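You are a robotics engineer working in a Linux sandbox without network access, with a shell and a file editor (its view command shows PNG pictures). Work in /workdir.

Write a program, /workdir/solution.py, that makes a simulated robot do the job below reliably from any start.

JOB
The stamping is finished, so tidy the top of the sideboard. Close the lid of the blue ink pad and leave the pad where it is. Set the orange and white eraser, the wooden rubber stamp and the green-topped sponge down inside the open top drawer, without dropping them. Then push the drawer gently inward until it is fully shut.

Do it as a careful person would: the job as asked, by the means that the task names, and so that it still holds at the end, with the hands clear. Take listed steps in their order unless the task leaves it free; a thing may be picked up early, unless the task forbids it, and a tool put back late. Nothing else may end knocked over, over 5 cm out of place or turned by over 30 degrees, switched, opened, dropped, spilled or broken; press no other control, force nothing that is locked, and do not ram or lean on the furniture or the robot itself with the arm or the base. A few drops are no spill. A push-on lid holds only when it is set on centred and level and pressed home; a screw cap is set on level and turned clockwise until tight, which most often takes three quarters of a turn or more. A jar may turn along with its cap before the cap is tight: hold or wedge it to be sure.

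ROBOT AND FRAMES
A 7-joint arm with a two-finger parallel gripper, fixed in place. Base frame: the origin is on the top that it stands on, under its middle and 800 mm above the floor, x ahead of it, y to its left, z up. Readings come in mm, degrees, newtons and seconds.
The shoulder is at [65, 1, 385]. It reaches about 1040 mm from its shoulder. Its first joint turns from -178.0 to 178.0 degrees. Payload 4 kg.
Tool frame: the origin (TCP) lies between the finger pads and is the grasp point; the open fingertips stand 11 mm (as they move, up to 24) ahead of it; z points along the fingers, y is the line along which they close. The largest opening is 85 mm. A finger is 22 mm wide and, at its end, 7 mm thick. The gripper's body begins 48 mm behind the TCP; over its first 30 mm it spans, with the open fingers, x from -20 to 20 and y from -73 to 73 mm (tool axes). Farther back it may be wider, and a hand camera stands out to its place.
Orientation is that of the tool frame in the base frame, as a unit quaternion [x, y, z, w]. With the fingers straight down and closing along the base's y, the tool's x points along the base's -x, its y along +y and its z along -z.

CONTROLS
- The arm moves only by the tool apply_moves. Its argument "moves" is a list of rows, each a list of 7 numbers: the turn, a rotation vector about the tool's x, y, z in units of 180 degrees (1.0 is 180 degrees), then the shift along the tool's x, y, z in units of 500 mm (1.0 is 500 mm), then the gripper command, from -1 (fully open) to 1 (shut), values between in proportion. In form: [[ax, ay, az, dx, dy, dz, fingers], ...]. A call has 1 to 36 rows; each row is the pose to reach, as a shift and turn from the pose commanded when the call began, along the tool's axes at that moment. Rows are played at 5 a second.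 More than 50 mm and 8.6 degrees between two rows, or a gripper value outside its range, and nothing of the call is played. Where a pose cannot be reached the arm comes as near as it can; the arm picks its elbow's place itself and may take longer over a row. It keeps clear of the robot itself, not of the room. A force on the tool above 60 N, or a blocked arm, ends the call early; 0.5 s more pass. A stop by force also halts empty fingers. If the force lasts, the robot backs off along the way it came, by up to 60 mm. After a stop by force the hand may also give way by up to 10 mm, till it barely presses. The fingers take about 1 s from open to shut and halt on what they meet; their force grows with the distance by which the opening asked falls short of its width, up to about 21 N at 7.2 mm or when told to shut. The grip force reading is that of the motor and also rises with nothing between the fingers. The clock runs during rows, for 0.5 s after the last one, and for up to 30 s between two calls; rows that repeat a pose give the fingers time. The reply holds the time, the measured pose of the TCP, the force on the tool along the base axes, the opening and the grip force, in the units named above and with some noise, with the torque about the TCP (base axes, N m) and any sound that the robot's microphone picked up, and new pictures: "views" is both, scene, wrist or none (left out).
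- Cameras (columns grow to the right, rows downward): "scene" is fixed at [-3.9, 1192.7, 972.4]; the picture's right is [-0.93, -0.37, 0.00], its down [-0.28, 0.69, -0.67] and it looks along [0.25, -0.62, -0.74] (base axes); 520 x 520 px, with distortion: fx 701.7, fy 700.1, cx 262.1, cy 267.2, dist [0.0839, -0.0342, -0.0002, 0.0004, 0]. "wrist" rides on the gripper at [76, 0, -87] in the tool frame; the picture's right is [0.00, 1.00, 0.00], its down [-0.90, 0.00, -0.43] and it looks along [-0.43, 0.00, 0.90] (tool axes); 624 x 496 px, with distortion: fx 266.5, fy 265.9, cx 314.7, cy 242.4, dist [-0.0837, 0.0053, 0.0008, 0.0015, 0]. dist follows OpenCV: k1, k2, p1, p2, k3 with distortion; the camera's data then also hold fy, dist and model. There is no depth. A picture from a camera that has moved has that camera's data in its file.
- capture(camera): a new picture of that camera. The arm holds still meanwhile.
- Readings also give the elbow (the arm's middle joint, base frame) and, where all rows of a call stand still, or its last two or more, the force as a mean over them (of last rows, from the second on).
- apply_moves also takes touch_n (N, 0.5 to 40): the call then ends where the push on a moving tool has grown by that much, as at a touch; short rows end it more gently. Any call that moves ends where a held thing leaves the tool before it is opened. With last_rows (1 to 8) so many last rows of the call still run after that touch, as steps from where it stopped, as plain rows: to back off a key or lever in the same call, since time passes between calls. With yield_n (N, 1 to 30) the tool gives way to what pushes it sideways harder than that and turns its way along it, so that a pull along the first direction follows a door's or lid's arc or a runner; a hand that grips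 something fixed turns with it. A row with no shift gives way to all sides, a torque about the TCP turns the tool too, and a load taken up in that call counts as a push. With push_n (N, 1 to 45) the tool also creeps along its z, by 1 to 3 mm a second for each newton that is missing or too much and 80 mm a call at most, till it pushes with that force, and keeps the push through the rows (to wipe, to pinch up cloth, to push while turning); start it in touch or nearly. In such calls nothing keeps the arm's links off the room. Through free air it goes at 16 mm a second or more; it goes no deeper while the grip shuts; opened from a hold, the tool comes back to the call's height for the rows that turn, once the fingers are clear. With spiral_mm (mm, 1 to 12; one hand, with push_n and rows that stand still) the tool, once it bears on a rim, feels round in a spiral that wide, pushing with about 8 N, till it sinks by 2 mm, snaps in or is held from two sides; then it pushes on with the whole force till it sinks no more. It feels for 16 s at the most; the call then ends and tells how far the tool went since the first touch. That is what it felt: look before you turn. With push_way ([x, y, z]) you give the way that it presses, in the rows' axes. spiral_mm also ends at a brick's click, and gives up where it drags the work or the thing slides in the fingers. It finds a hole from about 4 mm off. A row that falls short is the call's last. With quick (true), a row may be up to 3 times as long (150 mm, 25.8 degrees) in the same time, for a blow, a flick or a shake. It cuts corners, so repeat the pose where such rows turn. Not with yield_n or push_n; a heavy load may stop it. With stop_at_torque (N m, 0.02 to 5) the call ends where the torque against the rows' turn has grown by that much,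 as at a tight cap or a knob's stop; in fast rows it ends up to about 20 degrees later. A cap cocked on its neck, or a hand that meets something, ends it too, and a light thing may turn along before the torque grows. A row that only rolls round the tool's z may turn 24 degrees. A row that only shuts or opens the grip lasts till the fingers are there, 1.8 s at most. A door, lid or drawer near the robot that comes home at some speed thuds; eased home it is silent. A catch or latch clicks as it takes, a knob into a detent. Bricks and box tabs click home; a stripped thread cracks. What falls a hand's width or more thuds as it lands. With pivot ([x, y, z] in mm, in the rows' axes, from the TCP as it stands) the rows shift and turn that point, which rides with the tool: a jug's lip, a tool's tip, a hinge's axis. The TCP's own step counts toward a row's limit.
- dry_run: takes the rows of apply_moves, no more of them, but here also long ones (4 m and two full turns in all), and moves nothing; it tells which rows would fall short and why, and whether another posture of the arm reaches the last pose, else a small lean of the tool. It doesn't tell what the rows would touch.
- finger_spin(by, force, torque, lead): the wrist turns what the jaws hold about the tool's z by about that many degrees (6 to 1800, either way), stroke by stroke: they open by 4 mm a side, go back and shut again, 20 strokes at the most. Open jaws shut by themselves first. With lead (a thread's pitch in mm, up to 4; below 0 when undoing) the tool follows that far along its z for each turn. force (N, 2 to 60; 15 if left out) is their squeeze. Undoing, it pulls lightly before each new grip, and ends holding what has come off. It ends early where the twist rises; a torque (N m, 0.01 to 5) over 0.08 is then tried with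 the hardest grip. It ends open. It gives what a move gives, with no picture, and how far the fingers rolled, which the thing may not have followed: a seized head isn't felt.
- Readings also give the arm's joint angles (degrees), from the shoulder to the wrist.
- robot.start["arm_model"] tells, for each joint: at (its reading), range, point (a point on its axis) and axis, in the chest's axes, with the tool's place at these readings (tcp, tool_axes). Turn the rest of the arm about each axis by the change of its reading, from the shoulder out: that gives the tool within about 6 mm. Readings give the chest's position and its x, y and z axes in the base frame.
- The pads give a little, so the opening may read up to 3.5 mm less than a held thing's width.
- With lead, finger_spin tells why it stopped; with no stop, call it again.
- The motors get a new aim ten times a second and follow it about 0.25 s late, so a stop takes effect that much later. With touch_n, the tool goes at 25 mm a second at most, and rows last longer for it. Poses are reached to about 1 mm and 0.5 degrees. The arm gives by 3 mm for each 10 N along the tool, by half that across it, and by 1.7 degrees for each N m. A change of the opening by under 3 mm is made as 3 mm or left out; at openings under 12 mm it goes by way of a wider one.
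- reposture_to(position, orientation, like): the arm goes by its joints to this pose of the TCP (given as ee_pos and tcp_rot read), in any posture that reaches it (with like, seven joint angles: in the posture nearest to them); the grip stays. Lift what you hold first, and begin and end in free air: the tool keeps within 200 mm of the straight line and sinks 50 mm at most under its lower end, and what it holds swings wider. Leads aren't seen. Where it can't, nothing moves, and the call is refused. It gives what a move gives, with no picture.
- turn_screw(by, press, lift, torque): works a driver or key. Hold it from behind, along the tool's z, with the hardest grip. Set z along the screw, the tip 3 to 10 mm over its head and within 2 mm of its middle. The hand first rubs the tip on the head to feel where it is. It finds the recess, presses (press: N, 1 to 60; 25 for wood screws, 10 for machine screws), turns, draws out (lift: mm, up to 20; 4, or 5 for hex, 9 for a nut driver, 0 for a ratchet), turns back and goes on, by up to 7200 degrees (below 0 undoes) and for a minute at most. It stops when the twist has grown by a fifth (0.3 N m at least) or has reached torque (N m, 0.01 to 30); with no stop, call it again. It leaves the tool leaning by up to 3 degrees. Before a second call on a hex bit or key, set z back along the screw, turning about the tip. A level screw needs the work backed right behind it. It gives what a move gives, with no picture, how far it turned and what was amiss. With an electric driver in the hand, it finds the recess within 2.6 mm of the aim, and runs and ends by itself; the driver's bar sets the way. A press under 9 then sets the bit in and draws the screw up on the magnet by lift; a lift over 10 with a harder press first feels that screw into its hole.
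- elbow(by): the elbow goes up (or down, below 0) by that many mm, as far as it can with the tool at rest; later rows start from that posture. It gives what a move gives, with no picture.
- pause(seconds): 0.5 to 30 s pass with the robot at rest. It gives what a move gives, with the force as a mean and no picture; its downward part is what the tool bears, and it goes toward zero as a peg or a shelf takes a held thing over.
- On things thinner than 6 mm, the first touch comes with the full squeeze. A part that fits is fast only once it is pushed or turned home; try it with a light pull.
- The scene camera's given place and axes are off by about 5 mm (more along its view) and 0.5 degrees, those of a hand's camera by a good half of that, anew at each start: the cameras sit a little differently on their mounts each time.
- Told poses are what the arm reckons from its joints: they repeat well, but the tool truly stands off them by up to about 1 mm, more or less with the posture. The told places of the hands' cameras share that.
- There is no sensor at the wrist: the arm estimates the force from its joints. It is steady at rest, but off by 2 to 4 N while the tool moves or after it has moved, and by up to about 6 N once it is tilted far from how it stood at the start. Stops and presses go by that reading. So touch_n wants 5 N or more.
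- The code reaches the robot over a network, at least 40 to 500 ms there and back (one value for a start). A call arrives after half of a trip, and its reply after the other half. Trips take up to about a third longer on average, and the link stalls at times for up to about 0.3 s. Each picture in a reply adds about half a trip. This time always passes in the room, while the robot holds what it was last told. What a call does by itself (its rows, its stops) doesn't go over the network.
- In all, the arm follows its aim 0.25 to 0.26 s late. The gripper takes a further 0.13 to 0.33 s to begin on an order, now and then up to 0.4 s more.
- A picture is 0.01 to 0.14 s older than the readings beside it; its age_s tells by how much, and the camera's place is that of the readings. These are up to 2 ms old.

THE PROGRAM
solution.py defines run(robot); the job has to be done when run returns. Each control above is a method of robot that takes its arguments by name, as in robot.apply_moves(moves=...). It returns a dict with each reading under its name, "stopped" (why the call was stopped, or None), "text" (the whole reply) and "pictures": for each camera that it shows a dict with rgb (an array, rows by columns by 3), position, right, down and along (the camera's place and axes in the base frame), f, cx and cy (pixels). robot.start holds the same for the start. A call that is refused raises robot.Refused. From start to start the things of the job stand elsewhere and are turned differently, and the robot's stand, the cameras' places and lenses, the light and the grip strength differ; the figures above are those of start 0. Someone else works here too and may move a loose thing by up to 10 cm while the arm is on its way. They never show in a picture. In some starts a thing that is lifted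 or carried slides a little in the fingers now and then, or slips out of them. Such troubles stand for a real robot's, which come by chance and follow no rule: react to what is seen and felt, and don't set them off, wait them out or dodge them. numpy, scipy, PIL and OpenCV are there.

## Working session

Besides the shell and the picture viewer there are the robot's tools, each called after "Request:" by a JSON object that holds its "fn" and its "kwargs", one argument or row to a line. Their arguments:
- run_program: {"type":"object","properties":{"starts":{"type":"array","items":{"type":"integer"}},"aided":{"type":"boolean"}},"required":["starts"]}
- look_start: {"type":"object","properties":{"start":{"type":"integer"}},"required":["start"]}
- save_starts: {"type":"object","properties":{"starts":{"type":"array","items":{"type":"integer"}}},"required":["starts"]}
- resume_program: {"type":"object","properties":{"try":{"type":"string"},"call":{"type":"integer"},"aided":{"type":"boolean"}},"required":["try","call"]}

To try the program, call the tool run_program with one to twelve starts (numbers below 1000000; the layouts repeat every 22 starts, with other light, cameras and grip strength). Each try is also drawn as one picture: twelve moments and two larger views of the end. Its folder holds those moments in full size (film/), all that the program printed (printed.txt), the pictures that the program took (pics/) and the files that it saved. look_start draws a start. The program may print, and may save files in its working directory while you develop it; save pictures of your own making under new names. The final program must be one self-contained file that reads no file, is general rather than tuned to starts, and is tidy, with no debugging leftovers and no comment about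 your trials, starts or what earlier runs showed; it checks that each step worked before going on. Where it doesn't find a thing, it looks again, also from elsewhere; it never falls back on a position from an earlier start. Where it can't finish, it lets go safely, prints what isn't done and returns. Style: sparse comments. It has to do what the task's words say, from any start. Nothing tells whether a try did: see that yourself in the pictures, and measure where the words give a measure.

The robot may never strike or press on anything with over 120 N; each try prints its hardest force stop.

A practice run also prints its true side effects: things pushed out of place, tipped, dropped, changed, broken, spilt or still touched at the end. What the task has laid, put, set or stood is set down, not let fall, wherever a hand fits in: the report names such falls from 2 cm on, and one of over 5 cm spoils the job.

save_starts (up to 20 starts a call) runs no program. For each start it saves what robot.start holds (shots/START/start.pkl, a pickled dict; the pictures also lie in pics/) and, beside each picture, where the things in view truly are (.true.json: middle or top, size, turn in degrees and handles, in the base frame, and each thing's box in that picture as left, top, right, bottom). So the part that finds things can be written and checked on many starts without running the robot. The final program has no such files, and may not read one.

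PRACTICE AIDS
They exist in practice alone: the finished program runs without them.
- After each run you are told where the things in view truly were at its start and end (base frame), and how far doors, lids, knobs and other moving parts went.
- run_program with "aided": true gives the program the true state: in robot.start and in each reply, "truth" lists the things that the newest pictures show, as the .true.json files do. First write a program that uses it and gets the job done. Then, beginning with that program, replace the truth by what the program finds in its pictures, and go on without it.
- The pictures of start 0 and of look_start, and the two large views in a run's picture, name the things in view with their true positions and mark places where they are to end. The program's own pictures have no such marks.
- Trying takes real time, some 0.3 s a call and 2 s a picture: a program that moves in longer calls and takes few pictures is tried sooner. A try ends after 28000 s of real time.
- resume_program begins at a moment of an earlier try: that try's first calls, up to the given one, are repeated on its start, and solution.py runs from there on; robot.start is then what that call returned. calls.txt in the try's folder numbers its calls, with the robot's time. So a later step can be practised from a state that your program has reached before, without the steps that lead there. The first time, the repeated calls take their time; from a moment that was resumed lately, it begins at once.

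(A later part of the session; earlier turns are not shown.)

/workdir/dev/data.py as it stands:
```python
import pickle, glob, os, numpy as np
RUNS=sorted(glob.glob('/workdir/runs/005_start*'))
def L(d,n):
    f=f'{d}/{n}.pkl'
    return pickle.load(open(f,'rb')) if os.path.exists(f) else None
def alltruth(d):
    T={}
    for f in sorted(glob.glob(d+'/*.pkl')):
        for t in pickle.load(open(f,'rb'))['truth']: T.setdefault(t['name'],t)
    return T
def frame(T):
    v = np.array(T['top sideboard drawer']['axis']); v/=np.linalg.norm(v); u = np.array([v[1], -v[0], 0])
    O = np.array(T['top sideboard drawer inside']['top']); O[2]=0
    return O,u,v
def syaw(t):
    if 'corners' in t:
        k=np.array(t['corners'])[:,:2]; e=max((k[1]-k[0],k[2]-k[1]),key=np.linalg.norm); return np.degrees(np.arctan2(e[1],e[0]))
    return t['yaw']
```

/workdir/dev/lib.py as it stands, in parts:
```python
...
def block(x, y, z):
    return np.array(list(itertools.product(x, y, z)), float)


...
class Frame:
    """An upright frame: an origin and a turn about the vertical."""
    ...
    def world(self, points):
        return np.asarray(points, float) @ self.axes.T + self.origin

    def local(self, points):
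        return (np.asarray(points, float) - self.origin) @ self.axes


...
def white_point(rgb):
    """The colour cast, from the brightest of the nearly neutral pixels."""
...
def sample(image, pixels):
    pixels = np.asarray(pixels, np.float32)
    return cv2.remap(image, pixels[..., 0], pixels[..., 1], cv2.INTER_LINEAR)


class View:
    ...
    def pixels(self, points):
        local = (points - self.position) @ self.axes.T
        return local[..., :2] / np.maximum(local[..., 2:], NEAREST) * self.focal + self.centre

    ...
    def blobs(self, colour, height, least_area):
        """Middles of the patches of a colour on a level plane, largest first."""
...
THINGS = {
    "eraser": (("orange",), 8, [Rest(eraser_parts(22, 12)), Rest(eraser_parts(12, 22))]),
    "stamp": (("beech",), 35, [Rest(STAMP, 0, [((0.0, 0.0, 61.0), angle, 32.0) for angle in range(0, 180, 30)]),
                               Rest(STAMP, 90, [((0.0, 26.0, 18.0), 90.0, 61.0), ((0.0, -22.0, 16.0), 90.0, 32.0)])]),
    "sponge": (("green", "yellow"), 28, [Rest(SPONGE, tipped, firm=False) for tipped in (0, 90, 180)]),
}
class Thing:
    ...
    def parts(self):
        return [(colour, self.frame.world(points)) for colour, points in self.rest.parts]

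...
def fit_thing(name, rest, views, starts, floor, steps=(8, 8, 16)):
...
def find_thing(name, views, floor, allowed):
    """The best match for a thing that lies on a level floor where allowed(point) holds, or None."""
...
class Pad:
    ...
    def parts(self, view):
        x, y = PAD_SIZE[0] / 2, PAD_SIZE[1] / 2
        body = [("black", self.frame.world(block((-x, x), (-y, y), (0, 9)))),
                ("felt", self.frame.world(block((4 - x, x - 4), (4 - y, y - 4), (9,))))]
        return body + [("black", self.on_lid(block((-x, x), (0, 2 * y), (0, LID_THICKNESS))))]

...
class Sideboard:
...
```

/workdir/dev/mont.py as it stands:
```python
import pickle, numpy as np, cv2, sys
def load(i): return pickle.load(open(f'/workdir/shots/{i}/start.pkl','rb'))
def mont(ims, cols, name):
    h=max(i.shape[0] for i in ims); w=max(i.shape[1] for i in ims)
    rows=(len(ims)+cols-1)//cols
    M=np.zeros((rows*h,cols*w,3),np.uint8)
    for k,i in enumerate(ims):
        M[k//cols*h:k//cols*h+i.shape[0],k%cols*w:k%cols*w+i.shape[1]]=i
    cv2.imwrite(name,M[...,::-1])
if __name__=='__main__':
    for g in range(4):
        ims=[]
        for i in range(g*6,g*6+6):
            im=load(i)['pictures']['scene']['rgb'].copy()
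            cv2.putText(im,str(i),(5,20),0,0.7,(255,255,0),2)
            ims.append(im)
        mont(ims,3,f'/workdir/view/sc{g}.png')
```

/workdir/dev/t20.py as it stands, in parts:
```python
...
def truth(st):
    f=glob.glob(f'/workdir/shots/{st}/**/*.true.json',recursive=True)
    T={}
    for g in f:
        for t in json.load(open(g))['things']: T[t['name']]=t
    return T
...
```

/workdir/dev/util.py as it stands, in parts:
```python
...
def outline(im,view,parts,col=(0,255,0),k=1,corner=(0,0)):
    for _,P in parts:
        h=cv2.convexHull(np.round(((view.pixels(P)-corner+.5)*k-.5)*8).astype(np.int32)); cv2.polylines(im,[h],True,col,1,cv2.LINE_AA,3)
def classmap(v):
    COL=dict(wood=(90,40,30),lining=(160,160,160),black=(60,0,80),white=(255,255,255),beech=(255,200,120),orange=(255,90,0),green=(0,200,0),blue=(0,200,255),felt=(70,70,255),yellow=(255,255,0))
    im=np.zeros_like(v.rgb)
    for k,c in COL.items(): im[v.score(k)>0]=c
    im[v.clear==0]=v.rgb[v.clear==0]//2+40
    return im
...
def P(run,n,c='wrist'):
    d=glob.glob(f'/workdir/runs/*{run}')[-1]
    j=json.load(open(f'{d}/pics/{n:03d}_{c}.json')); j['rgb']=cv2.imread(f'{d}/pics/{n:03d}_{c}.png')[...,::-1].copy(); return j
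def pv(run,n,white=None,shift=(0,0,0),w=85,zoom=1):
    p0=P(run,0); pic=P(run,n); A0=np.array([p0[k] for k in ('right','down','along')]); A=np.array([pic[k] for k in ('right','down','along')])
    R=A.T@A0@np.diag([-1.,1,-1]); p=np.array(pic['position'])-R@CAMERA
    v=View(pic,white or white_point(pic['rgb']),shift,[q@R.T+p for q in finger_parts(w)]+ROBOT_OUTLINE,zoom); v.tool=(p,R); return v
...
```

```bash
cd /workdir && head -40 runs/033_start168/printed.txt; ls runs/033_start168; ls runs/033_start168/pics | head -80; head -c 3000 runs/033_start168/calls.txt
```

```text
survey [228. 478.] 44.9 209 3 2 [ 1.1 -2.8  0.5]
pad 110 0.87; pad 110 0.83; lid True -0.5 thud
pad -12 0.9; eraser not there
eraser q 0.48 None p -45.0 sk 0 w 62 (array([ 86., 216.,   0.]), 176, array([ 88., 251.,  23.,  86., -45.,   0.]))
eraser doubted
eraser q 0.47 None p -45.0 sk 0 w 62 (array([ 94., 217.,   0.]), 180, array([ 94., 252.,  23.,  90., -45.,   0.]))
eraser grip 0.0 21.1
SETBACK stow eraser the eraser is not in the grip [ 94. 252. 111.  90. -45.   0.] 76.9
eraser not there
eraser q 0.48 None p -45.0 sk 0 w 62 (array([ 94., 217.,   0.]), 180, array([ 94., 252.,  23.,  90., -45.,   0.]))
eraser doubted
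eraser q 0.48 None p -45.0 sk 0 w 62 (array([ 93., 215.,   0.]), 172, array([ 98., 250.,  23.,  82., -45.,   0.]))
eraser grip 0.0 19.7
SETBACK stow eraser the eraser is not in the grip [ 98. 250. 110.  82. -45.  -0.] 76.4
eraser q 0.48 None p -45.0 sk 0 w 62 (array([ 94., 217.,   0.]), 176, array([ 96., 252.,  23.,  86., -45.,   0.]))
eraser doubted
eraser q 0.48 None p -45.0 sk 0 w 62 (array([ 92., 216.,   0.]), 176, array([ 95., 252.,  23.,  86., -45.,   0.]))
eraser grip 0.0 20.3
SETBACK stow eraser the eraser is not in the grip [ 94. 251. 110.  86. -45.  -0.] 76.4
eraser q 0.46 None p -45.0 sk 0 w 62 (array([ 94., 217.,   0.]), 174, array([ 98., 252.,  23.,  84., -45.,   0.]))
eraser doubted
eraser q 0.47 None p -45.0 sk 0 w 62 (array([ 94., 217.,   0.]), 174, array([ 98., 252.,  23.,  84., -45.,   0.]))
eraser grip 0.0 21.4
SETBACK stow eraser the eraser is not in the grip [ 98. 252. 110.  84. -45.   0.] 75.6
eraser not there
eraser not there
eraser not there
eraser not there
eraser not there
eraser not there
SETBACK stow eraser the eraser could not be approached [ 45. 290. 150.  60. -32.  -0.] 85.3
eraser not there
eraser not there
eraser not there
eraser q 0.41 None p 54.0 sk 0 w 62 (array([ 91., 216.,   0.]), 184, array([ 88., 262.,  22., -86.,  54.,   0.]))
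eraser doubted
eraser tight
eraser not there
SETBACK stow eraser the eraser could not be approached [105. 256. 149. -97.  54.   0.] 85.3
eraser q 0.52 None p 63.0 sk 0 w 62 (array([ 89., 210.,   0.]), 198, array([ 68., 273.,  20., -72.,  63.,   0.]))
calls.txt
film
film.png
pics
printed.txt
solution.py
trace.txt
000_scene.json
000_scene.png
000_wrist.json
000_wrist.png
047_wrist.json
047_wrist.png
057_wrist.json
057_wrist.png
066_wrist.json
066_wrist.png
069_wrist.json
069_wrist.png
078_wrist.json
078_wrist.png
091_wrist.json
091_wrist.png
1000_wrist.json
1000_wrist.png
1007_wrist.json
1007_wrist.png
1015_wrist.json
1015_wrist.png
1026_wrist.json
1026_wrist.png
1036_wrist.json
1036_wrist.png
1040_wrist.json
1040_wrist.png
1045_wrist.json
1045_wrist.png
1051_wrist.json
1051_wrist.png
1054_wrist.json
1054_wrist.png
109_wrist.json
109_wrist.png
115_wrist.json
115_wrist.png
120_wrist.json
120_wrist.png
125_wrist.json
125_wrist.png
129_wrist.json
129_wrist.png
134_wrist.json
134_wrist.png
137_wrist.json
137_wrist.png
143_wrist.json
143_wrist.png
148_wrist.json
148_wrist.png
151_wrist.json
151_wrist.png
164_wrist.json
164_wrist.png
172_wrist.json
172_wrist.png
180_wrist.json
180_wrist.png
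184_wrist.json
184_wrist.png
189_wrist.json
189_wrist.png
192_wrist.json
192_wrist.png
197_wrist.json
197_wrist.png
202_wrist.json
202_wrist.png
205_wrist.json
205_wrist.png
218_wrist.json
218_wrist.png
222_wrist.json
222_wrist.png
225_wrist.json
225_wrist.png
231_wrist.json
231_wrist.png
1 1.2 s apply_moves
2 1.8 s dry_run
3 3.0 s apply_moves
4 3.9 s elbow
5 4.7 s apply_moves
6 5.6 s elbow
7 6.4 s apply_moves
8 7.3 s elbow
9 8.9 s apply_moves
10 9.8 s elbow
11 11.5 s apply_moves
12 12.4 s elbow
13 13.4 s apply_moves
14 14.3 s elbow
15 15.3 s apply_moves
16 16.3 s apply_moves
17 17.3 s apply_moves
18 18.3 s apply_moves
19 19.3 s apply_moves
20 20.5 s apply_moves
21 21.7 s apply_moves
22 22.9 s apply_moves
23 24.1 s apply_moves
24 25.3 s apply_moves
25 26.5 s apply_moves
26 27.9 s apply_moves
27 29.3 s apply_moves
28 30.7 s apply_moves
29 32.3 s apply_moves
30 33.9 s apply_moves
31 35.5 s apply_moves
32 37.3 s apply_moves
33 39.1 s apply_moves
34 41.1 s apply_moves
35 43.1 s apply_moves
36 45.3 s apply_moves
37 47.9 s apply_moves
38 49.9 s apply_moves
39 50.0 s capture
40 50.2 s dry_run
41 53.5 s apply_moves
42 55.2 s elbow
43 57.4 s apply_moves
44 58.8 s elbow
45 61.2 s apply_moves
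46 62.3 s elbow
47 62.4 s capture
48 62.6 s dry_run
49 65.2 s apply_moves
50 67.0 s apply_moves
51 68.8 s apply_moves
52 71.0 s apply_moves
53 71.9 s elbow
54 72.0 s capture
55 72.1 s dry_run
56 74.7 s apply_moves
57 74.8 s capture
58 81.4 s apply_moves
59 81.6 s dry_run
60 83.8 s apply_moves
61 84.7 s elbow
62 85.7 s apply_moves
63 86.6 s elbow
64 86.7 s capture
65 89.7 s apply_moves
66 89.8 s dry_run
67 91.8 s apply_moves
68 92.7 s elbow
69 94.3 s apply_moves
70 95.9 s elbow
71 97.1 s apply_moves
72 98.5 s apply_moves
73 99.7 s apply_moves
74 100.7 s apply_moves
75 100.8 s capture
76 102.7 s apply_moves
77 103.9 s apply_moves
78 105.5 s apply_moves
79 106.5 s apply_moves
80 107.9 s apply_moves
81 109.5 s apply_moves
82 111.3 s apply_moves
83 113.5 s apply_moves
84 116.7 s apply_moves
85 118.9 s apply_moves
86 121.5 s apply_moves
87 121.8 s dry_run
88 124.0 s apply_moves
89 124.1 s capture
90 125.5 s apply_moves
91 125.6 s dry_run
92 127.0 s apply_moves
93 128.2 s apply_moves
94 130.2 s apply_moves
95 130.3 s capture
96 131.9 s apply_moves
97 132.1 s dry_run
98 134.3 s apply_moves
99 134.4 s capture
100 137.2 s apply_moves
101 137.3 s dry_run
102 139.9 s apply_moves
103 140.0 s capture
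104 141.7 s apply_moves
105 141.8 s dry_run
106 144.0 s apply_moves
107 144.1 s capture
108 148.0 s apply_moves
109 148.1 s dry_run
110 150.7 s apply_moves
111 150.8 s capture
112 152.1 s apply_moves
113 153.9 s apply_moves
114 154.0 s capture
115 155.9 s apply_moves
116 157.1 s apply_moves
117 157.2 s dry_run
118 159.6 s apply_moves
119 159.7 s capture
120 163.0 s apply_moves
121 163.1 s dry_run
122 165.5 s apply_moves
123 165.6 s capture
124 166.9 s apply_moves
125 168.9 s apply_moves
126 169.0 s capture
127 174.1 s apply_moves
128 176.7 s apply_moves
129 179.5 s apply_moves
130 182.3 s apply_moves
131 183.9 s apply_moves
132 185.1 s pause
133 186.7 s apply_moves
134 188.2 s apply_moves
135 188.4 s dry_run
136 191.0 s apply_moves
137 191.1 s capture
138 192.7 s apply_moves
139 193.0 s dry_run
140 195.6 s apply_moves
141 197.4 s apply_moves
142 199.2 s apply_moves
143 2
```

```bash
cd /workdir && P=runs/033_start168/pics && python3 dev/m.py a 3 $P/109_wrist.png $P/115_wrist.png $P/120_wrist.png $P/125_wrist.png $P/129_wrist.png $P/134_wrist.png $P/137_wrist.png $P/143_wrist.png $P/148_wrist.png; cat dev/m.py; grep -n capture runs/033_start168/calls.txt | head -20
```

```text
import sys, cv2, numpy as np
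from mont import mont
# m.py out cols files...
ims=[cv2.imread(f)[...,::-1].copy() for f in sys.argv[3:]]
for i,f in zip(ims,sys.argv[3:]): cv2.putText(i,'/'.join(f.split('/')[-3:]).replace('/pics','')[:-4],(3,14),0,0.45,(255,255,0),1)
mont(ims,int(sys.argv[2]),'/workdir/view/'+sys.argv[1]+'.png')
39:39 50.0 s capture
47:47 62.4 s capture
54:54 72.0 s capture
57:57 74.8 s capture
64:64 86.7 s capture
75:75 100.8 s capture
89:89 124.1 s capture
95:95 130.3 s capture
99:99 134.4 s capture
103:103 140.0 s capture
107:107 144.1 s capture
111:111 150.8 s capture
114:114 154.0 s capture
119:119 159.7 s capture
123:123 165.6 s capture
126:126 169.0 s capture
137:137 191.1 s capture
144:144 200.7 s capture
151:151 210.9 s capture
155:155 214.8 s capture
```

View /workdir/view/a.png

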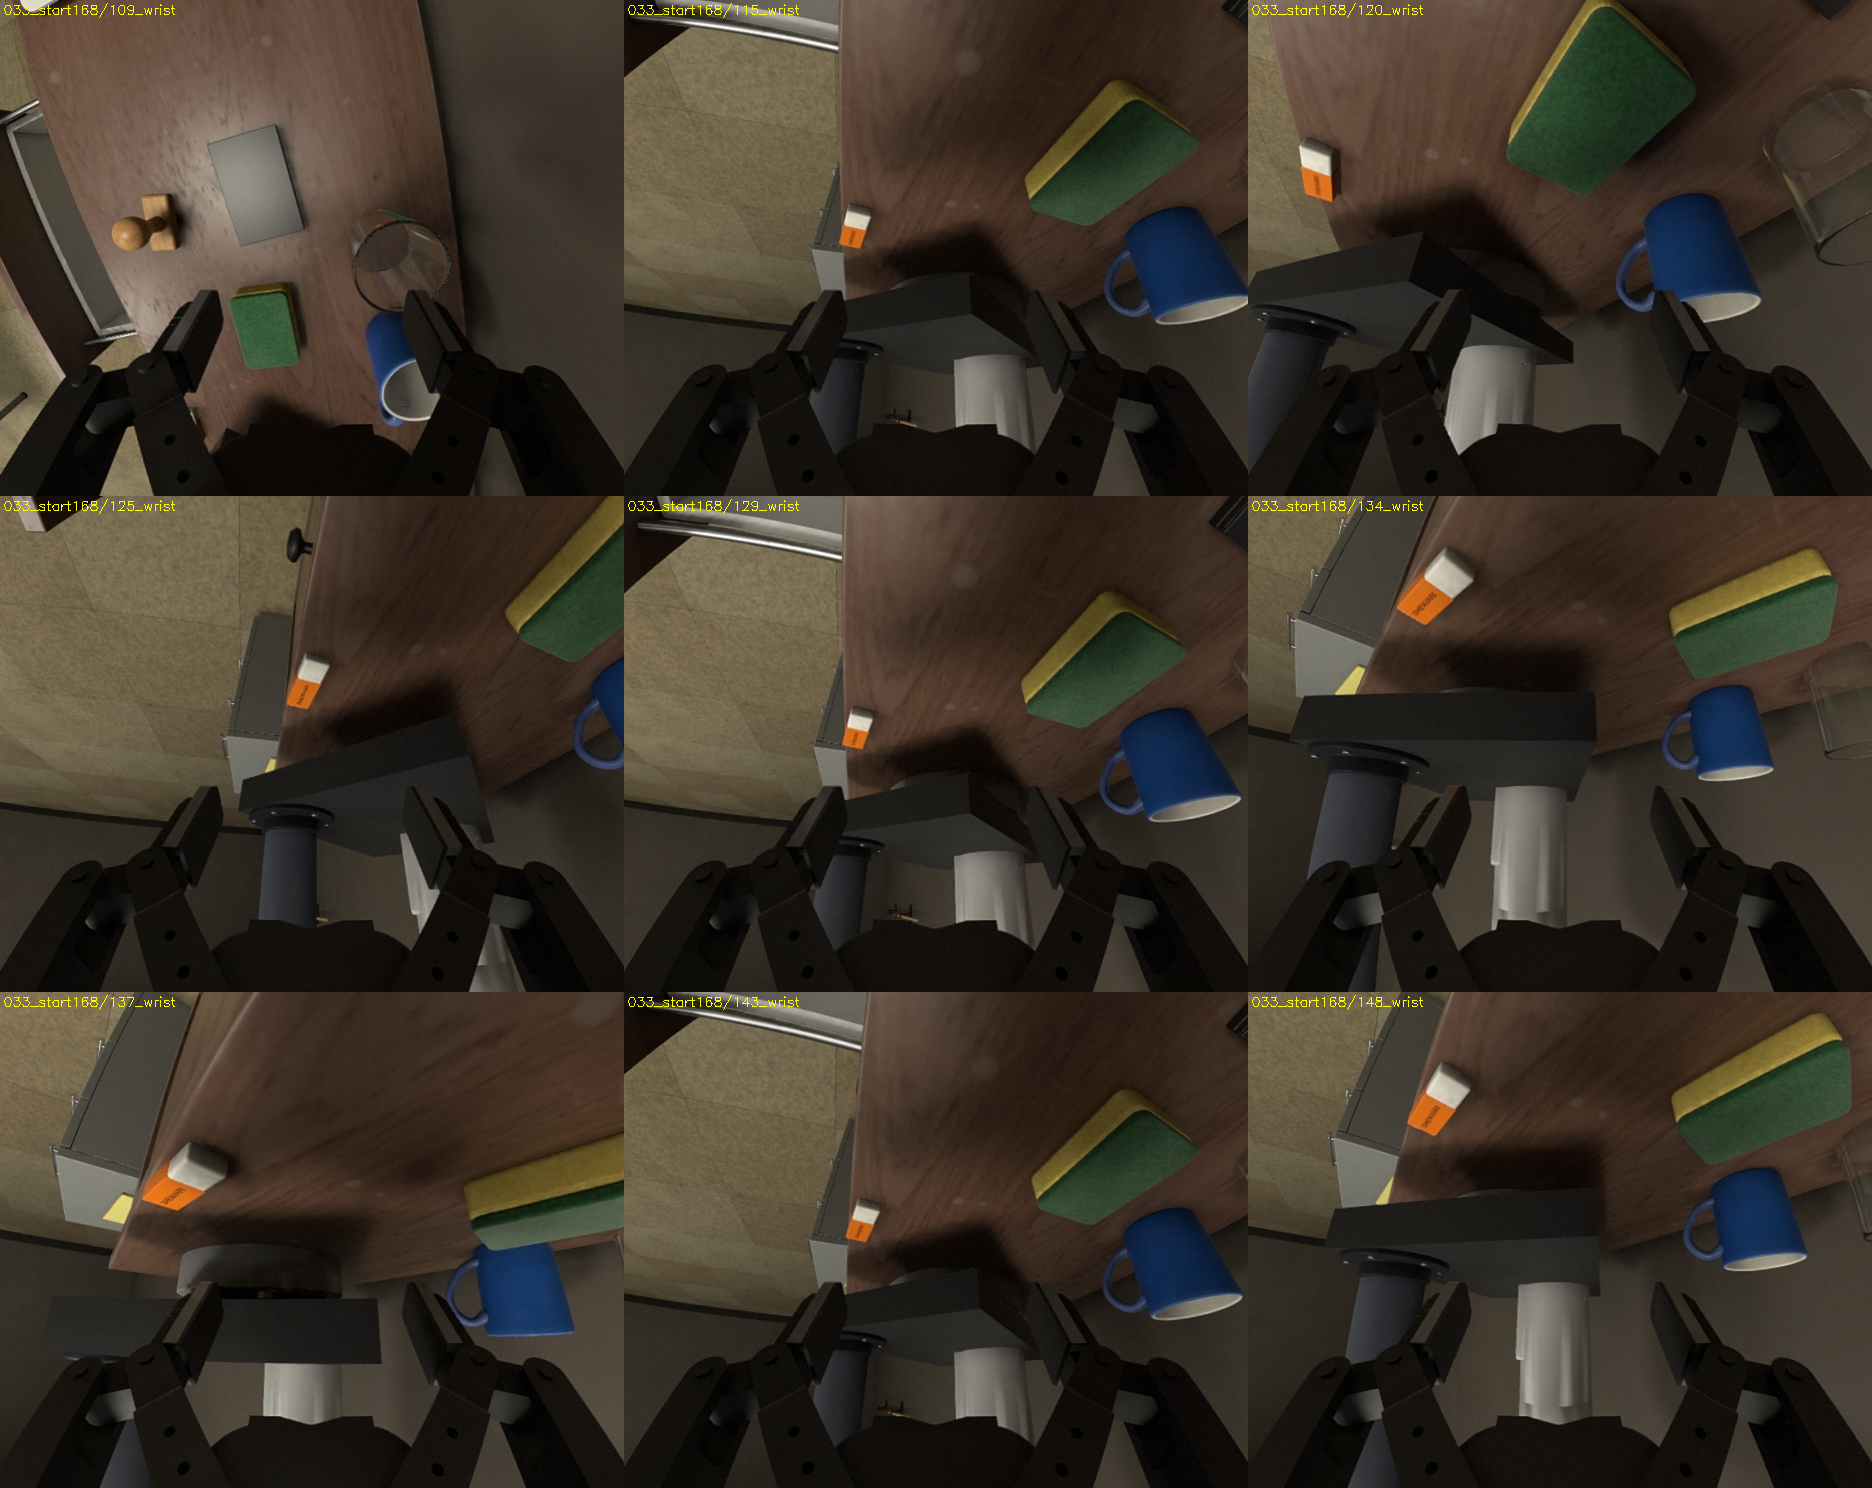

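```bash
cd /workdir/dev && cat util.py | head -80; cat t35.py; cat ../runs/033_start168/pics/115_wrist.json; ls ../runs/033_start168/pics/*.png | sort -V | head -20
```

```text
from lib import *
from data import *
from mont import mont
def toolpose(st, pic):
    p0=st['pictures']['wrist']; A0=np.array([p0[k] for k in ('right','down','along')]); R0=Rotation.from_quat(st['tcp_rot']).as_matrix()
    A=np.array([pic[k] for k in ('right','down','along')])
    R=A.T@A0@R0
    return np.array(pic['position'])-R@[76,0,-86.7], R
def wview(st,pic,white,shift=(0,0,0),w=85,zoom=1):
    p,R=toolpose(st,pic)
    return View(pic,white,shift,[q@R.T+p for q in finger_parts(w)]+ROBOT_OUTLINE,zoom)
def W(d,n): return L(d,n)['pictures']['wrist']
def outline(im,view,parts,col=(0,255,0),k=1,corner=(0,0)):
    for _,P in parts:
        h=cv2.convexHull(np.round(((view.pixels(P)-corner+.5)*k-.5)*8).astype(np.int32)); cv2.polylines(im,[h],True,col,1,cv2.LINE_AA,3)
def classmap(v):
    COL=dict(wood=(90,40,30),lining=(160,160,160),black=(60,0,80),white=(255,255,255),beech=(255,200,120),orange=(255,90,0),green=(0,200,0),blue=(0,200,255),felt=(70,70,255),yellow=(255,255,0))
    im=np.zeros_like(v.rgb)
    for k,c in COL.items(): im[v.score(k)>0]=c
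    im[v.clear==0]=v.rgb[v.clear==0]//2+40
    return im
import json
def P(run,n,c='wrist'):
    d=glob.glob(f'/workdir/runs/*{run}')[-1]
    j=json.load(open(f'{d}/pics/{n:03d}_{c}.json')); j['rgb']=cv2.imread(f'{d}/pics/{n:03d}_{c}.png')[...,::-1].copy(); return j
def pv(run,n,white=None,shift=(0,0,0),w=85,zoom=1):
    p0=P(run,0); pic=P(run,n); A0=np.array([p0[k] for k in ('right','down','along')]); A=np.array([pic[k] for k in ('right','down','along')])
    R=A.T@A0@np.diag([-1.,1,-1]); p=np.array(pic['position'])-R@CAMERA
    v=View(pic,white or white_point(pic['rgb']),shift,[q@R.T+p for q in finger_parts(w)]+ROBOT_OUTLINE,zoom); v.tool=(p,R); return v
def pics(run): return sorted(int(os.path.basename(f)[:3]) for f in glob.glob(glob.glob(f'/workdir/runs/*{run}')[-1]+'/pics/*wrist.png'))
from util import *
def view(run,n,white):
    pic=P(run,n); return View(pic,white,(-.6,-.5,-.6),ROBOT_OUTLINE)
for run,ns,place,wn in (('030_start118',(119,125,137),(93,150,-166),89),('024_start118',(78,84),(93,150,-166),8),('024_start124',(161,),(54,189,36),26)):
  white=white_point(P(run,wn)['rgb'])
  for n in ns:
    v=view(run,n,white); th=Thing('eraser',THINGS['eraser'][2][0],Frame(*place))
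    def at(p): 
        px=v.pixels(th.frame.world(p))[None,None]; return [round(float(sample(l,px)[0,0]),2) for l in v.logs]
    f=fit_thing('eraser',th.rest,[v],[place],0,(4,4,8))
    print(run,n,'orange',at((-20,6,12)),at((2,6,12)),'white',at((20,0,12)),'wood',at((0,25,0)),at((0,-25,0)),'fit',f.frame.origin.round(),round(f.frame.yaw),round(f.quality,2))
{"position": [189.6, 390.6, 162.8], "right": [0.8724, -0.4888, -0.0003], "down": [-0.2627, -0.4696, 0.8429], "along": [-0.4121, -0.7353, -0.538], "f": 266.5, "cx": 314.7, "cy": 242.4, "fy": 265.9, "dist": [-0.0837, 0.0053, 0.0008, 0.0015, 0], "model": "radial", "age_s": 0.028}../runs/033_start168/pics/000_scene.png
../runs/033_start168/pics/000_wrist.png
../runs/033_start168/pics/047_wrist.png
../runs/033_start168/pics/057_wrist.png
../runs/033_start168/pics/066_wrist.png
../runs/033_start168/pics/069_wrist.png
../runs/033_start168/pics/078_wrist.png
../runs/033_start168/pics/091_wrist.png
../runs/033_start168/pics/109_wrist.png
../runs/033_start168/pics/115_wrist.png
../runs/033_start168/pics/120_wrist.png
../runs/033_start168/pics/125_wrist.png
../runs/033_start168/pics/129_wrist.png
../runs/033_start168/pics/134_wrist.png
../runs/033_start168/pics/137_wrist.png
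../runs/033_start168/pics/143_wrist.png
../runs/033_start168/pics/148_wrist.png
../runs/033_start168/pics/151_wrist.png
../runs/033_start168/pics/164_wrist.png
../runs/033_start168/pics/172_wrist.png
```

```bash
cd /workdir/dev && cat > t36.py <<'E'
from util import *
run='033_start168'
white=white_point(P(run,47)['rgb']); print(white)
board=Sideboard(228,478,44.9,219)
ims=[]
for n in (66,69,109,115,120,125,129,134,137):
    v=pv(run,n,white,(1.1,-2.8,.5))
    f=find_thing('eraser',[v],0,board.on_top)
    t=fit_thing('eraser',THINGS['eraser'][2][0],[v],[(13,245,37)],0)
    print(n,'found',f and (f.frame.origin.round(),round(f.frame.yaw),round(f.quality,2)),'true',t.frame.origin.round(),round(t.frame.yaw),round(t.quality,2),board.frame.local(t.frame.origin).round(), [(b.round(),board.frame.local(b).round()[1]) for b in v.blobs('orange',8,100)[:6]])
    im=classmap(v); outline(im,v,t.parts())
    if f: outline(im,v,f.parts(),(0,255,255))
    ims.append(im)
mont(ims,3,'/workdir/view/a.png')
E
python3 t36.py
```

```text
(0.02013683319091797, 0.07384538650512695)
66 found (array([ 98., 206.,   0.]), 257, np.float64(0.53)) true [ 13. 250.   0.] 29 0.0 [-313.  -10.    0.] [(array([104., 213.,   8.]), np.float64(-100.0))]
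69 found (array([107., 209.,   0.]), 194, np.float64(0.54)) true [ 15. 247.   0.] 37 0.53 [-314.  -13.    0.] [(array([ 64., 220.,   8.]), np.float64(-67.0))]
109 found (array([ 88., 203.,   0.]), 254, np.float64(0.48)) true [ 13. 245.   0.] 37 0.0 [-317.  -13.    0.] [(array([100., 211.,   8.]), np.float64(-99.0)), (array([272., 399.,   8.]), np.float64(-87.0))]
115 found None true [ 14. 247.   0.] 37 0.35 [-314.  -13.    0.] [(array([ 52., 214.,   8.]), np.float64(-63.0)), (array([ 61., 298.,   8.]), np.float64(-10.0))]
120 found (array([ 15., 245.,   0.]), 36, np.float64(0.56)) true [ 14. 245.   0.] 37 0.56 [-316.  -14.    0.] [(array([ 51., 212.,   8.]), np.float64(-63.0))]
125 found (array([ 94., 217.,   0.]), 177, np.float64(0.42)) true [ 13. 247.   0.] 37 0.39 [-315.  -12.    0.] [(array([ 44., 211.,   8.]), np.float64(-59.0))]
129 found (array([ 98., 218.,   0.]), 180, np.float64(0.45)) true [ 15. 247.   0.] 37 0.33 [-314.  -13.    0.] [(array([ 53., 216.,   8.]), np.float64(-62.0)), (array([ 58., 296.,   8.]), np.float64(-9.0)), (array([ 90., 276.,   8.]), np.float64(-46.0)), (array([114., 250.,   8.]), np.float64(-81.0)), (array([ 77., 308.,   8.]), np.float64(-14.0))]
134 found (array([ -6., 236.,   0.]), 136, np.float64(0.42)) true [ 12. 246.   0.] 38 0.5 [-317.  -13.    0.] [(array([ 21., 210.,   8.]), np.float64(-43.0))]
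137 found None true [ 12. 246.   0.] 39 0.34 [-316.  -12.    0.] [(array([ 19., 209.,   8.]), np.float64(-43.0))]
```

View /workdir/view/a.png

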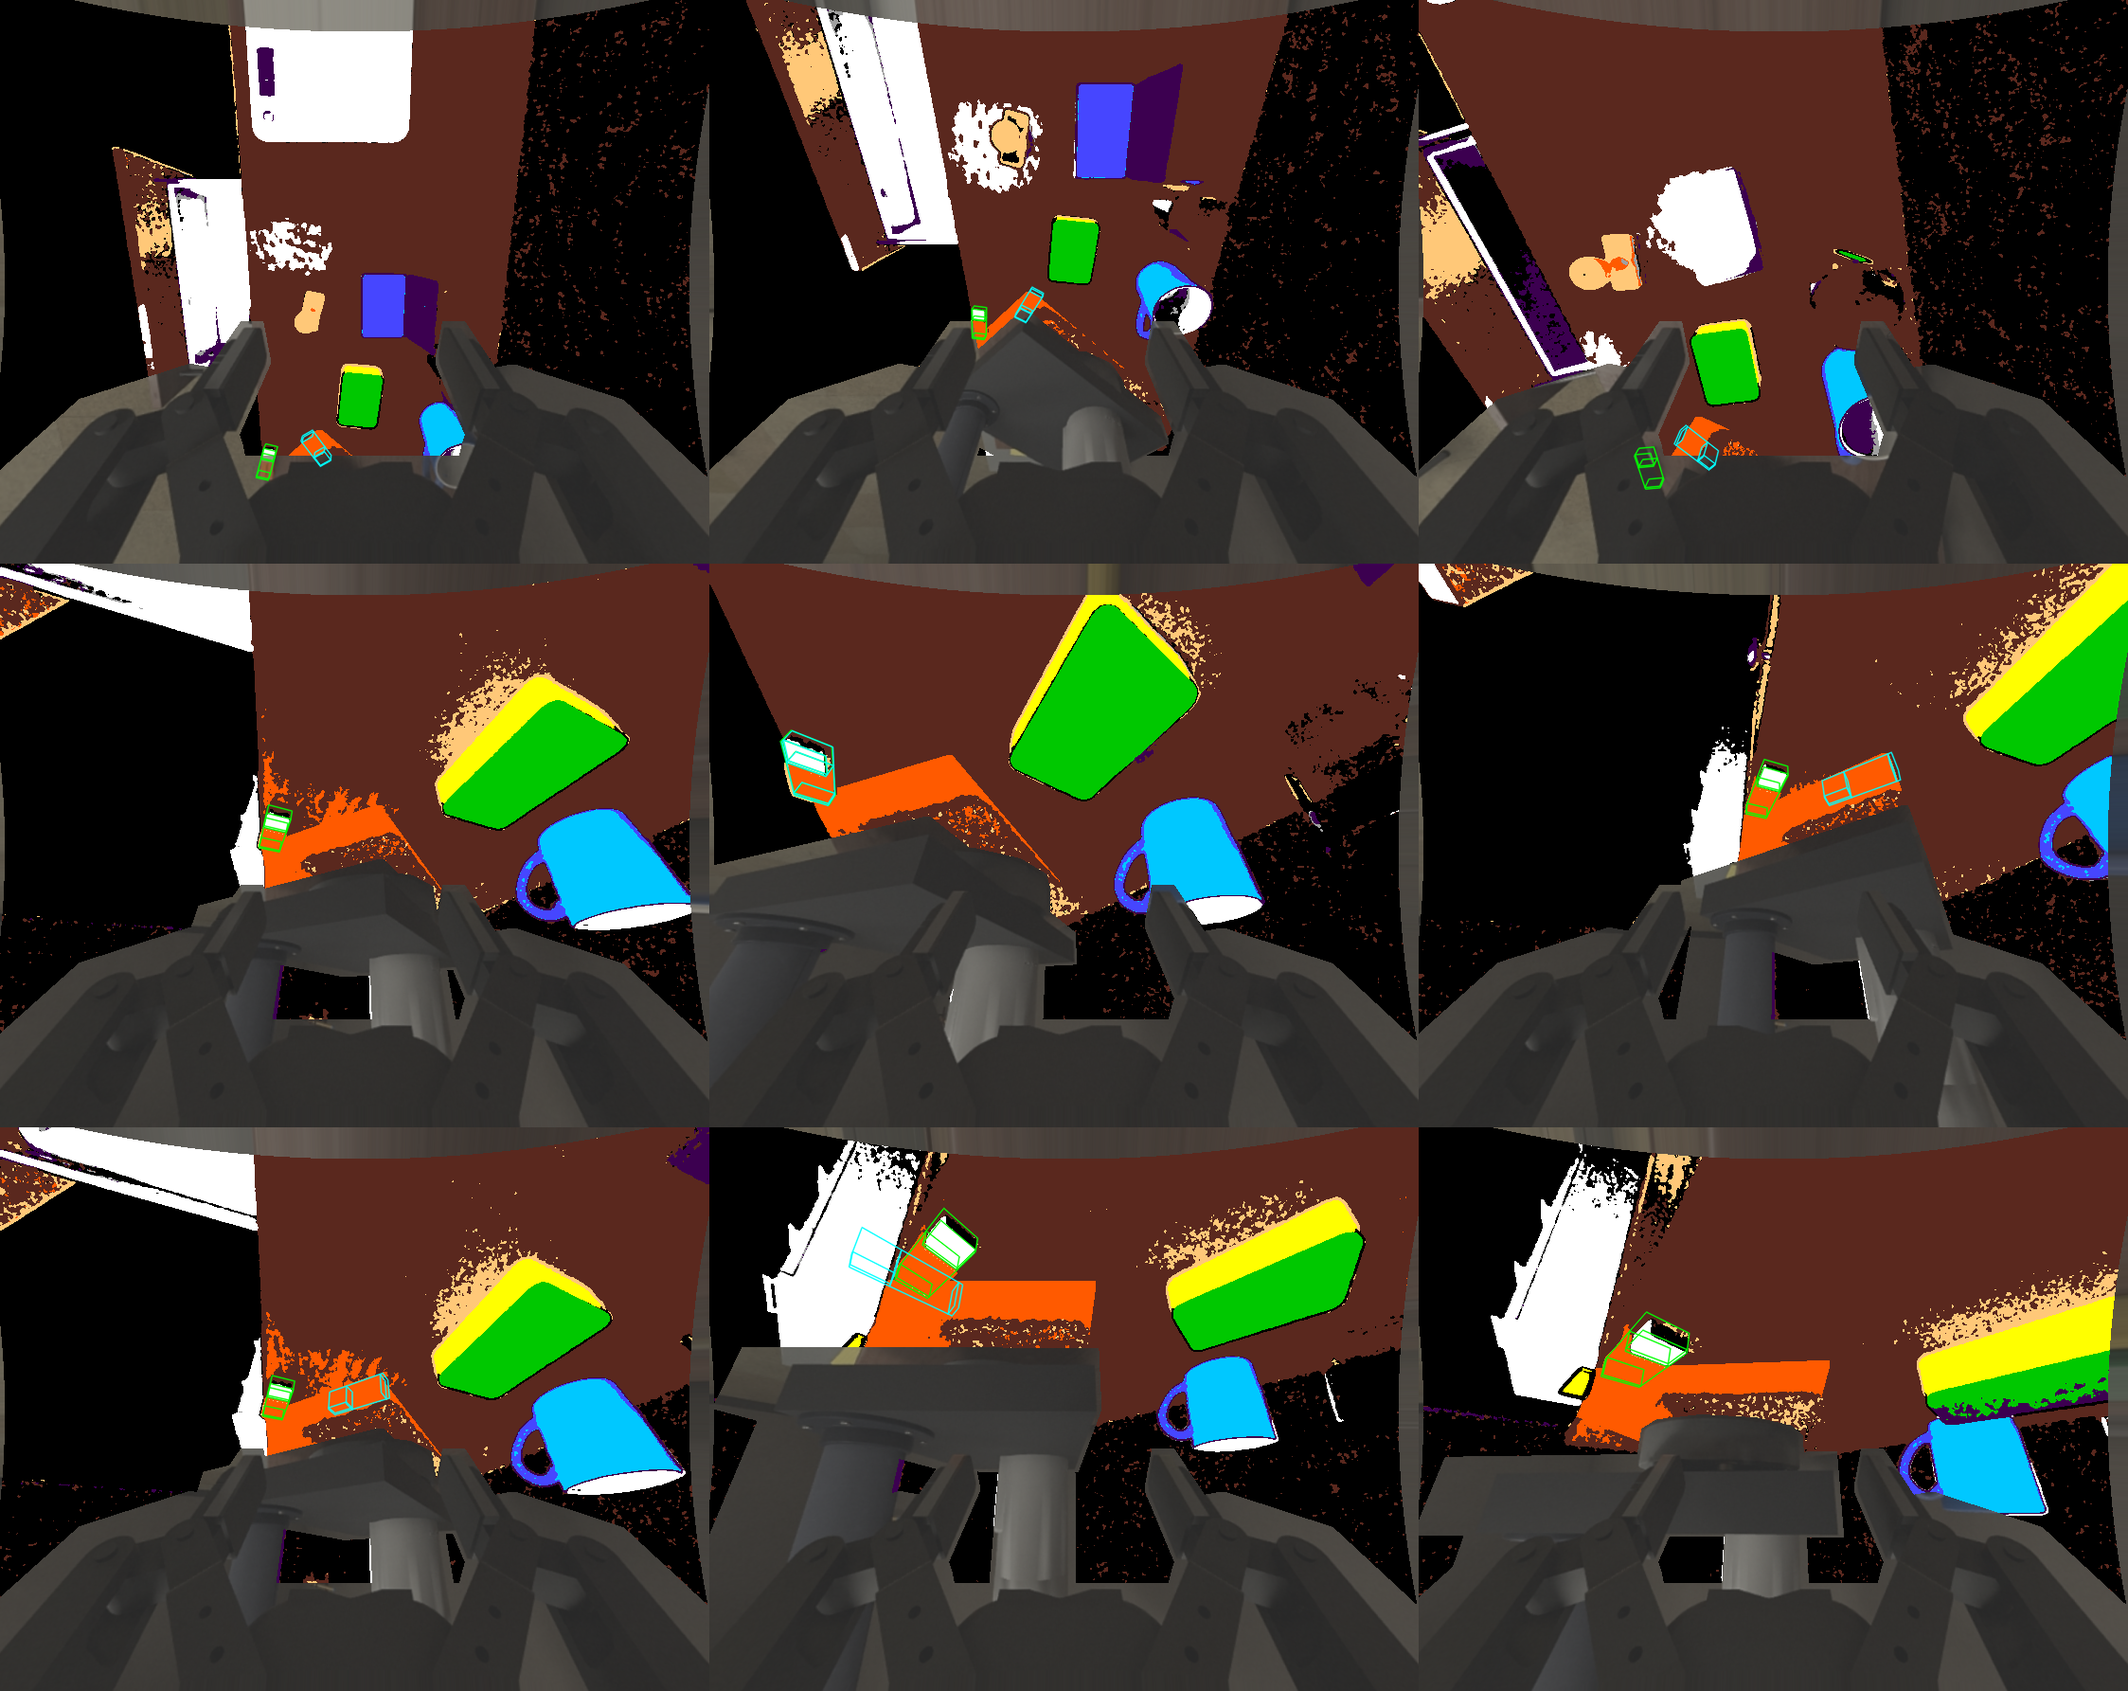

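```bash
cd /workdir/dev && python3 t35.py; ls ../runs | tr '\n' ' '
```

```text
030_start118 119 orange [0.64, 1.21, 0.12] [0.73, 1.28, -0.27] white [0.26, 0.15, -0.97] wood [0.31, 0.23, -1.38] [0.22, 0.18, -0.03] fit [ 94. 148.   0.] -166 0.84
030_start118 125 orange [0.67, 1.57, 0.34] [0.7, 1.35, 0.0] white [-0.02, 0.06, 0.73] wood [0.5, 0.22, -1.33] [0.27, 0.23, 0.01] fit [ 95. 152.   0.] -170 0.66
030_start118 137 orange [0.61, 0.93, 0.45] [0.75, 1.4, -0.15] white [-0.01, 0.06, 0.59] wood [0.4, 0.23, -1.28] [0.11, 0.05, 0.35] fit [ 93. 150.   0.] -166 0.65
024_start118 78 orange [0.73, 1.39, 0.38] [0.82, 1.48, -0.08] white [0.06, 0.08, 0.72] wood [0.13, 0.15, 0.39] [0.28, 0.16, 0.15] fit [ 94. 154.   0.] -166 0.46
024_start118 84 orange [0.7, 1.16, 0.56] [0.87, 1.45, -0.06] white [0.06, 0.08, 0.47] wood [0.32, 0.14, -1.09] [0.23, 0.17, 0.32] fit [ 94. 150.   0.] -168 0.75
024_start124 161 orange [0.14, 0.02, 0.01] [0.66, 0.95, 0.91] white [0.01, 0.02, 1.85] wood [0.28, 0.15, 0.74] [0.1, -0.01, -0.08] fit [ 54. 188.   0.] 36 0.08
003_start16 004_start0 005_start45 005_start46 005_start47 005_start49 005_start52 005_start53 005_start57 005_start58 005_start59 005_start61 005_start62 005_start63 006_start100 007_start100 009_start100 010_start110 010_start111 010_start112 010_start113 010_start114 010_start115 011_start112 012_start112 013_start113 014_start110 014_start116 014_start117 014_start118 014_start119 014_start120 015_start118 016_start118 017_start121 017_start123 017_start124 017_start125 017_start126 017_start127 017_start128 017_start129 017_start130 017_start131 017_start140 018_start124 019_start124 020_start132 020_start133 020_start134 020_start135 020_start136 020_start137 020_start138 020_start139 020_start141 020_start142 020_start144 020_start146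 021_start123456 021_start2017 021_start30451 021_start4242 021_start500123 021_start77003 021_start8675 021_start999001 022_start66 022_start70 022_start73 022_start75 022_start76 022_start82 023_start76 024_start118 024_start124 024_start75 024_start76 025_start118 025_start124 026_start118 027_start124 028_start118 029_start124 030_start118 031_start124 032_start118 033_start154 033_start155 033_start156 033_start157 033_start162 033_start168 033_start170 033_start171 033_start172 033_start173 
```

```bash
cd /workdir && P=runs/030_start118/pics; Q=runs/031_start124/pics; ls $P $Q | grep png | tr '\n' ' '; ls runs/032_start118/pics | grep png | tr '\n' ' '; cat runs/033_start172/printed.txt | head -12; grep capture runs/033_start172/calls.txt | tr '\n' ' '; ls runs/033_start172/pics | grep png | tr '\n' ' '
```

```text
086_wrist.png 088_scene.png 089_wrist.png 098_wrist.png 1041_wrist.png 1080_wrist.png 108_wrist.png 1102_wrist.png 115_wrist.png 119_wrist.png 125_wrist.png 137_wrist.png 150_wrist.png 161_wrist.png 174_wrist.png 185_wrist.png 198_wrist.png 209_wrist.png 221_wrist.png 231_wrist.png 243_wrist.png 254_wrist.png 267_wrist.png 271_wrist.png 281_wrist.png 293_wrist.png 304_wrist.png 316_wrist.png 327_wrist.png 338_wrist.png 349_wrist.png 361_wrist.png 371_wrist.png 383_wrist.png 393_wrist.png 406_wrist.png 410_wrist.png 466_wrist.png 484_wrist.png 611_wrist.png 621_wrist.png 632_wrist.png 643_wrist.png 653_wrist.png 663_wrist.png 675_wrist.png 685_wrist.png 695_wrist.png 705_wrist.png 716_wrist.png 727_wrist.png 738_wrist.png 742_wrist.png 801_wrist.png 867_wrist.png 154_wrist.png 156_scene.png 157_wrist.png 167_wrist.png 176_wrist.png 184_wrist.png 187_wrist.png 193_wrist.png 199_wrist.png 203_wrist.png 207_wrist.png 213_wrist.png 218_wrist.png 225_wrist.png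 237_wrist.png 247_wrist.png 255_wrist.png 260_wrist.png 271_wrist.png 289_wrist.png 294_wrist.png 297_wrist.png 353_wrist.png 356_wrist.png 359_wrist.png 378_wrist.png 086_wrist.png 088_scene.png 089_wrist.png 098_wrist.png 108_wrist.png 115_wrist.png 118_wrist.png 126_wrist.png 139_wrist.png 145_wrist.png 152_wrist.png 182_wrist.png 185_wrist.png 188_wrist.png 208_wrist.png survey [551. 125.] 360.0 209 3 2 [-0.4  0.4  4.8]
pad 110 0.85; pad 108 0.89; lid True -0.8 thud
pad -12 0.92; eraser q 0.87 None p -32.0 sk 0 w 22 
eraser doubted
eraser not there
eraser q 0.49 0.46 [0.5 0. ] p -32.0 sk -40 w 22 (array([131., -24.,   0.]), 50, array([185.,  -8.,  28.,  10., -32.,   0.]))
eraser grip 22.0 23.0
down [-280. -140.] -19 0.3 22.0 23.0
SETBACK stow eraser the eraser does not go into the drawer as it was held [270. -15. 110. -19. -32.   0.] 35.9
eraser q 0.89 0.90 [0.5 0. ] p -12.0 sk 0 w 22 
eraser grip 22.0 23.0
down [ -0. 131.] -90 -0.9 22.0 22.7
6 11.3 s capture 14 23.7 s capture 20 33.8 s capture 23 36.8 s capture 28 46.2 s capture 40 61.3 s capture 56 89.4 s capture 62 98.1 s capture 65 102.3 s capture 70 109.3 s capture 74 115.9 s capture 77 119.9 s capture 93 153.7 s capture 96 157.9 s capture 98 162.0 s capture 115 207.1 s capture 121 218.1 s capture 124 222.1 s capture 126 226.6 s capture 143 271.3 s capture 147 275.9 s capture 151 280.8 s capture 154 284.2 s capture 156 288.7 s capture 169 323.7 s capture 000_scene.png 000_wrist.png 008_wrist.png 018_wrist.png 025_wrist.png 029_wrist.png 035_wrist.png 050_wrist.png 071_wrist.png 078_wrist.png 082_wrist.png 088_wrist.png 093_wrist.png 096_wrist.png 116_wrist.png 119_wrist.png 122_wrist.png 143_wrist.png 150_wrist.png 153_wrist.png 155_wrist.png 175_wrist.png 180_wrist.png 184_wrist.png 187_wrist.png 189_wrist.png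 205_wrist.png 
```

```bash
cd /workdir/dev && cat t20.py | head -20; cat data.py | head -30; ls ../runs/033_start172; tail -3 ../runs/033_start172/trace.txt
```

```text
from util import *
import sys
def truth(st):
    f=glob.glob(f'/workdir/shots/{st}/**/*.true.json',recursive=True)
    T={}
    for g in f:
        for t in json.load(open(g))['things']: T[t['name']]=t
    return T
if __name__=='__main__':
  for run in sys.argv[1:]:
    n=pics(run)[1:4]
    white=white_point(P(run,n[0])['rgb'])
    vs=[pv(run,k,white) for k in n]
    sh=mount_shift(vs,[v.tool for v in vs])
    T=truth(int(run.split('start')[1])%22)
    d=T['top sideboard drawer inside']; yaw=d['yaw']+180 if 'yaw' in d else None
    if yaw is None: print(d); break
    c=d.get('top',d.get('centre')); F=Frame(c[0],c[1],yaw); F=Frame(*F.world((0,-20,0))[:2],yaw)
    vs=[pv(run,k,white,sh) for k in n]
    b,q=fit_sideboard(vs[:1],[(*F.origin[:2],F.yaw,220)],(10,6,2,8))
import pickle, glob, os, numpy as np
RUNS=sorted(glob.glob('/workdir/runs/005_start*'))
def L(d,n):
    f=f'{d}/{n}.pkl'
    return pickle.load(open(f,'rb')) if os.path.exists(f) else None
def alltruth(d):
    T={}
    for f in sorted(glob.glob(d+'/*.pkl')):
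        for t in pickle.load(open(f,'rb'))['truth']: T.setdefault(t['name'],t)
    return T
def frame(T):
    v = np.array(T['top sideboard drawer']['axis']); v/=np.linalg.norm(v); u = np.array([v[1], -v[0], 0])
    O = np.array(T['top sideboard drawer inside']['top']); O[2]=0
    return O,u,v
def syaw(t):
    if 'corners' in t:
        k=np.array(t['corners'])[:,:2]; e=max((k[1]-k[0],k[2]-k[1]),key=np.linalg.norm); return np.degrees(np.arctan2(e[1],e[0]))
    return t['yaw']
calls.txt
film
film.png
pics
printed.txt
solution.py
trace.txt
341.6 [551, 169, -51, 90, -38, -0] q [40, 82, 8, 61, 24, 64, 37] w 556 f [3.1, 11.9, 0.3] o 0.0 13.4  None
348.1 [551, 140, -50, 90, -37, -0] q [38, 80, 9, 66, 25, 59, 38] w 542 f [1, 2.4, -0.7] o 0.0 17.1 click stopped in row 29: the force on the tool changed by as much as was ask
351.5 [551, 199, 121, 90, -38, 0] q [41, 65, 6, 64, 24, 77, 42] w 539 f [2.4, 0.6, -1.5] o 0.0 17.8  None
```

```bash
cd /workdir/dev && cat > t37.py <<'E'
from util import *
from t20 import truth
import lib, pickle
lib.SLAB_SHADE=0
runs=[os.path.basename(d) for d in sorted(glob.glob('/workdir/runs/0*')) if os.path.basename(d)[:3] in ('010','014','017','020','021','022','024','025','033')]
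out=[]
for run in runs:
    ns=sorted(int(os.path.basename(f).split('_')[0]) for f in glob.glob(f'/workdir/runs/{run}/pics/*wrist.png'))[1:]
    if len(ns)<5: continue
    T=truth(int(run.split('start')[1])%22)
    e=T['eraser']; c=e.get('centre',e.get('middle')); yaw=e['yaw']
    white=white_point(P(run,ns[0])['rgb'])
    for n in ns[:11]:
        v=pv(run,n,white)
        best=None
        for y in (yaw,yaw+180):
            th=Thing('eraser',THINGS['eraser'][2][0],Frame(c[0],c[1],y))
            if (th.frame.origin-v.position)@v.axes[2]<40: continue
            def at(p):
                px=v.pixels(th.frame.world(p))[None]; 
                if sample(v.clear,px).min()<1: return None
                return np.array([np.median(sample(l,px)) for l in v.logs])
            o=at(block(np.linspace(-22,4,6),(-6,6),(12,))); w=at(block((16,20,24),(-4,0,4),(12,))); r=at(block((-20,0,20),(-30,30),(0,)))
            if o is None or w is None or r is None: continue
            if best is None or o[0]+o[1]>best[0][0]+best[0][1]: best=(o,w,r,y)
        if best: out.append((run,n,white,(c[0],c[1],best[3]),*best[:3]))
pickle.dump(out,open('eraser_set.pkl','wb'))
print(len(out))
E
time python3 t37.py; cat > t38.py <<'E'
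import pickle,numpy as np
import matplotlib; matplotlib.use('Agg'); import matplotlib.pyplot as plt
S=pickle.load(open('eraser_set.pkl','rb'))
o,w,r=[np.array([s[k] for s in S]) for k in (4,5,6)]
f,ax=plt.subplots(2,2,figsize=(13,11))
for X,c in ((o,'r'),(w,'b'),(r,'g')):
    ax[0,0].plot(X[:,0],X[:,1],c+'.'); ax[0,1].plot(X[:,0],X[:,2],c+'.'); ax[1,0].plot(X[:,0]-r[:,0],X[:,1]-r[:,1],c+'.'); ax[1,1].plot(X[:,0]-r[:,0],X[:,2]-r[:,2],c+'.')
for a,t in zip(ax.flat,('a b','a v','da db','da dv')): a.set_title(t); a.grid()
plt.savefig('../view/a.png')
E
python3 t38.py
```

```text
353
real	0m22.551s
user	0m23.142s
sys	0m0.633s
Traceback (most recent call last):
  File "/workdir/dev/t38.py", line 2, in <module>
    import matplotlib; matplotlib.use('Agg'); import matplotlib.pyplot as plt
    ^^^^^^^^^^^^^^^^^
ModuleNotFoundError: No module named 'matplotlib'
```

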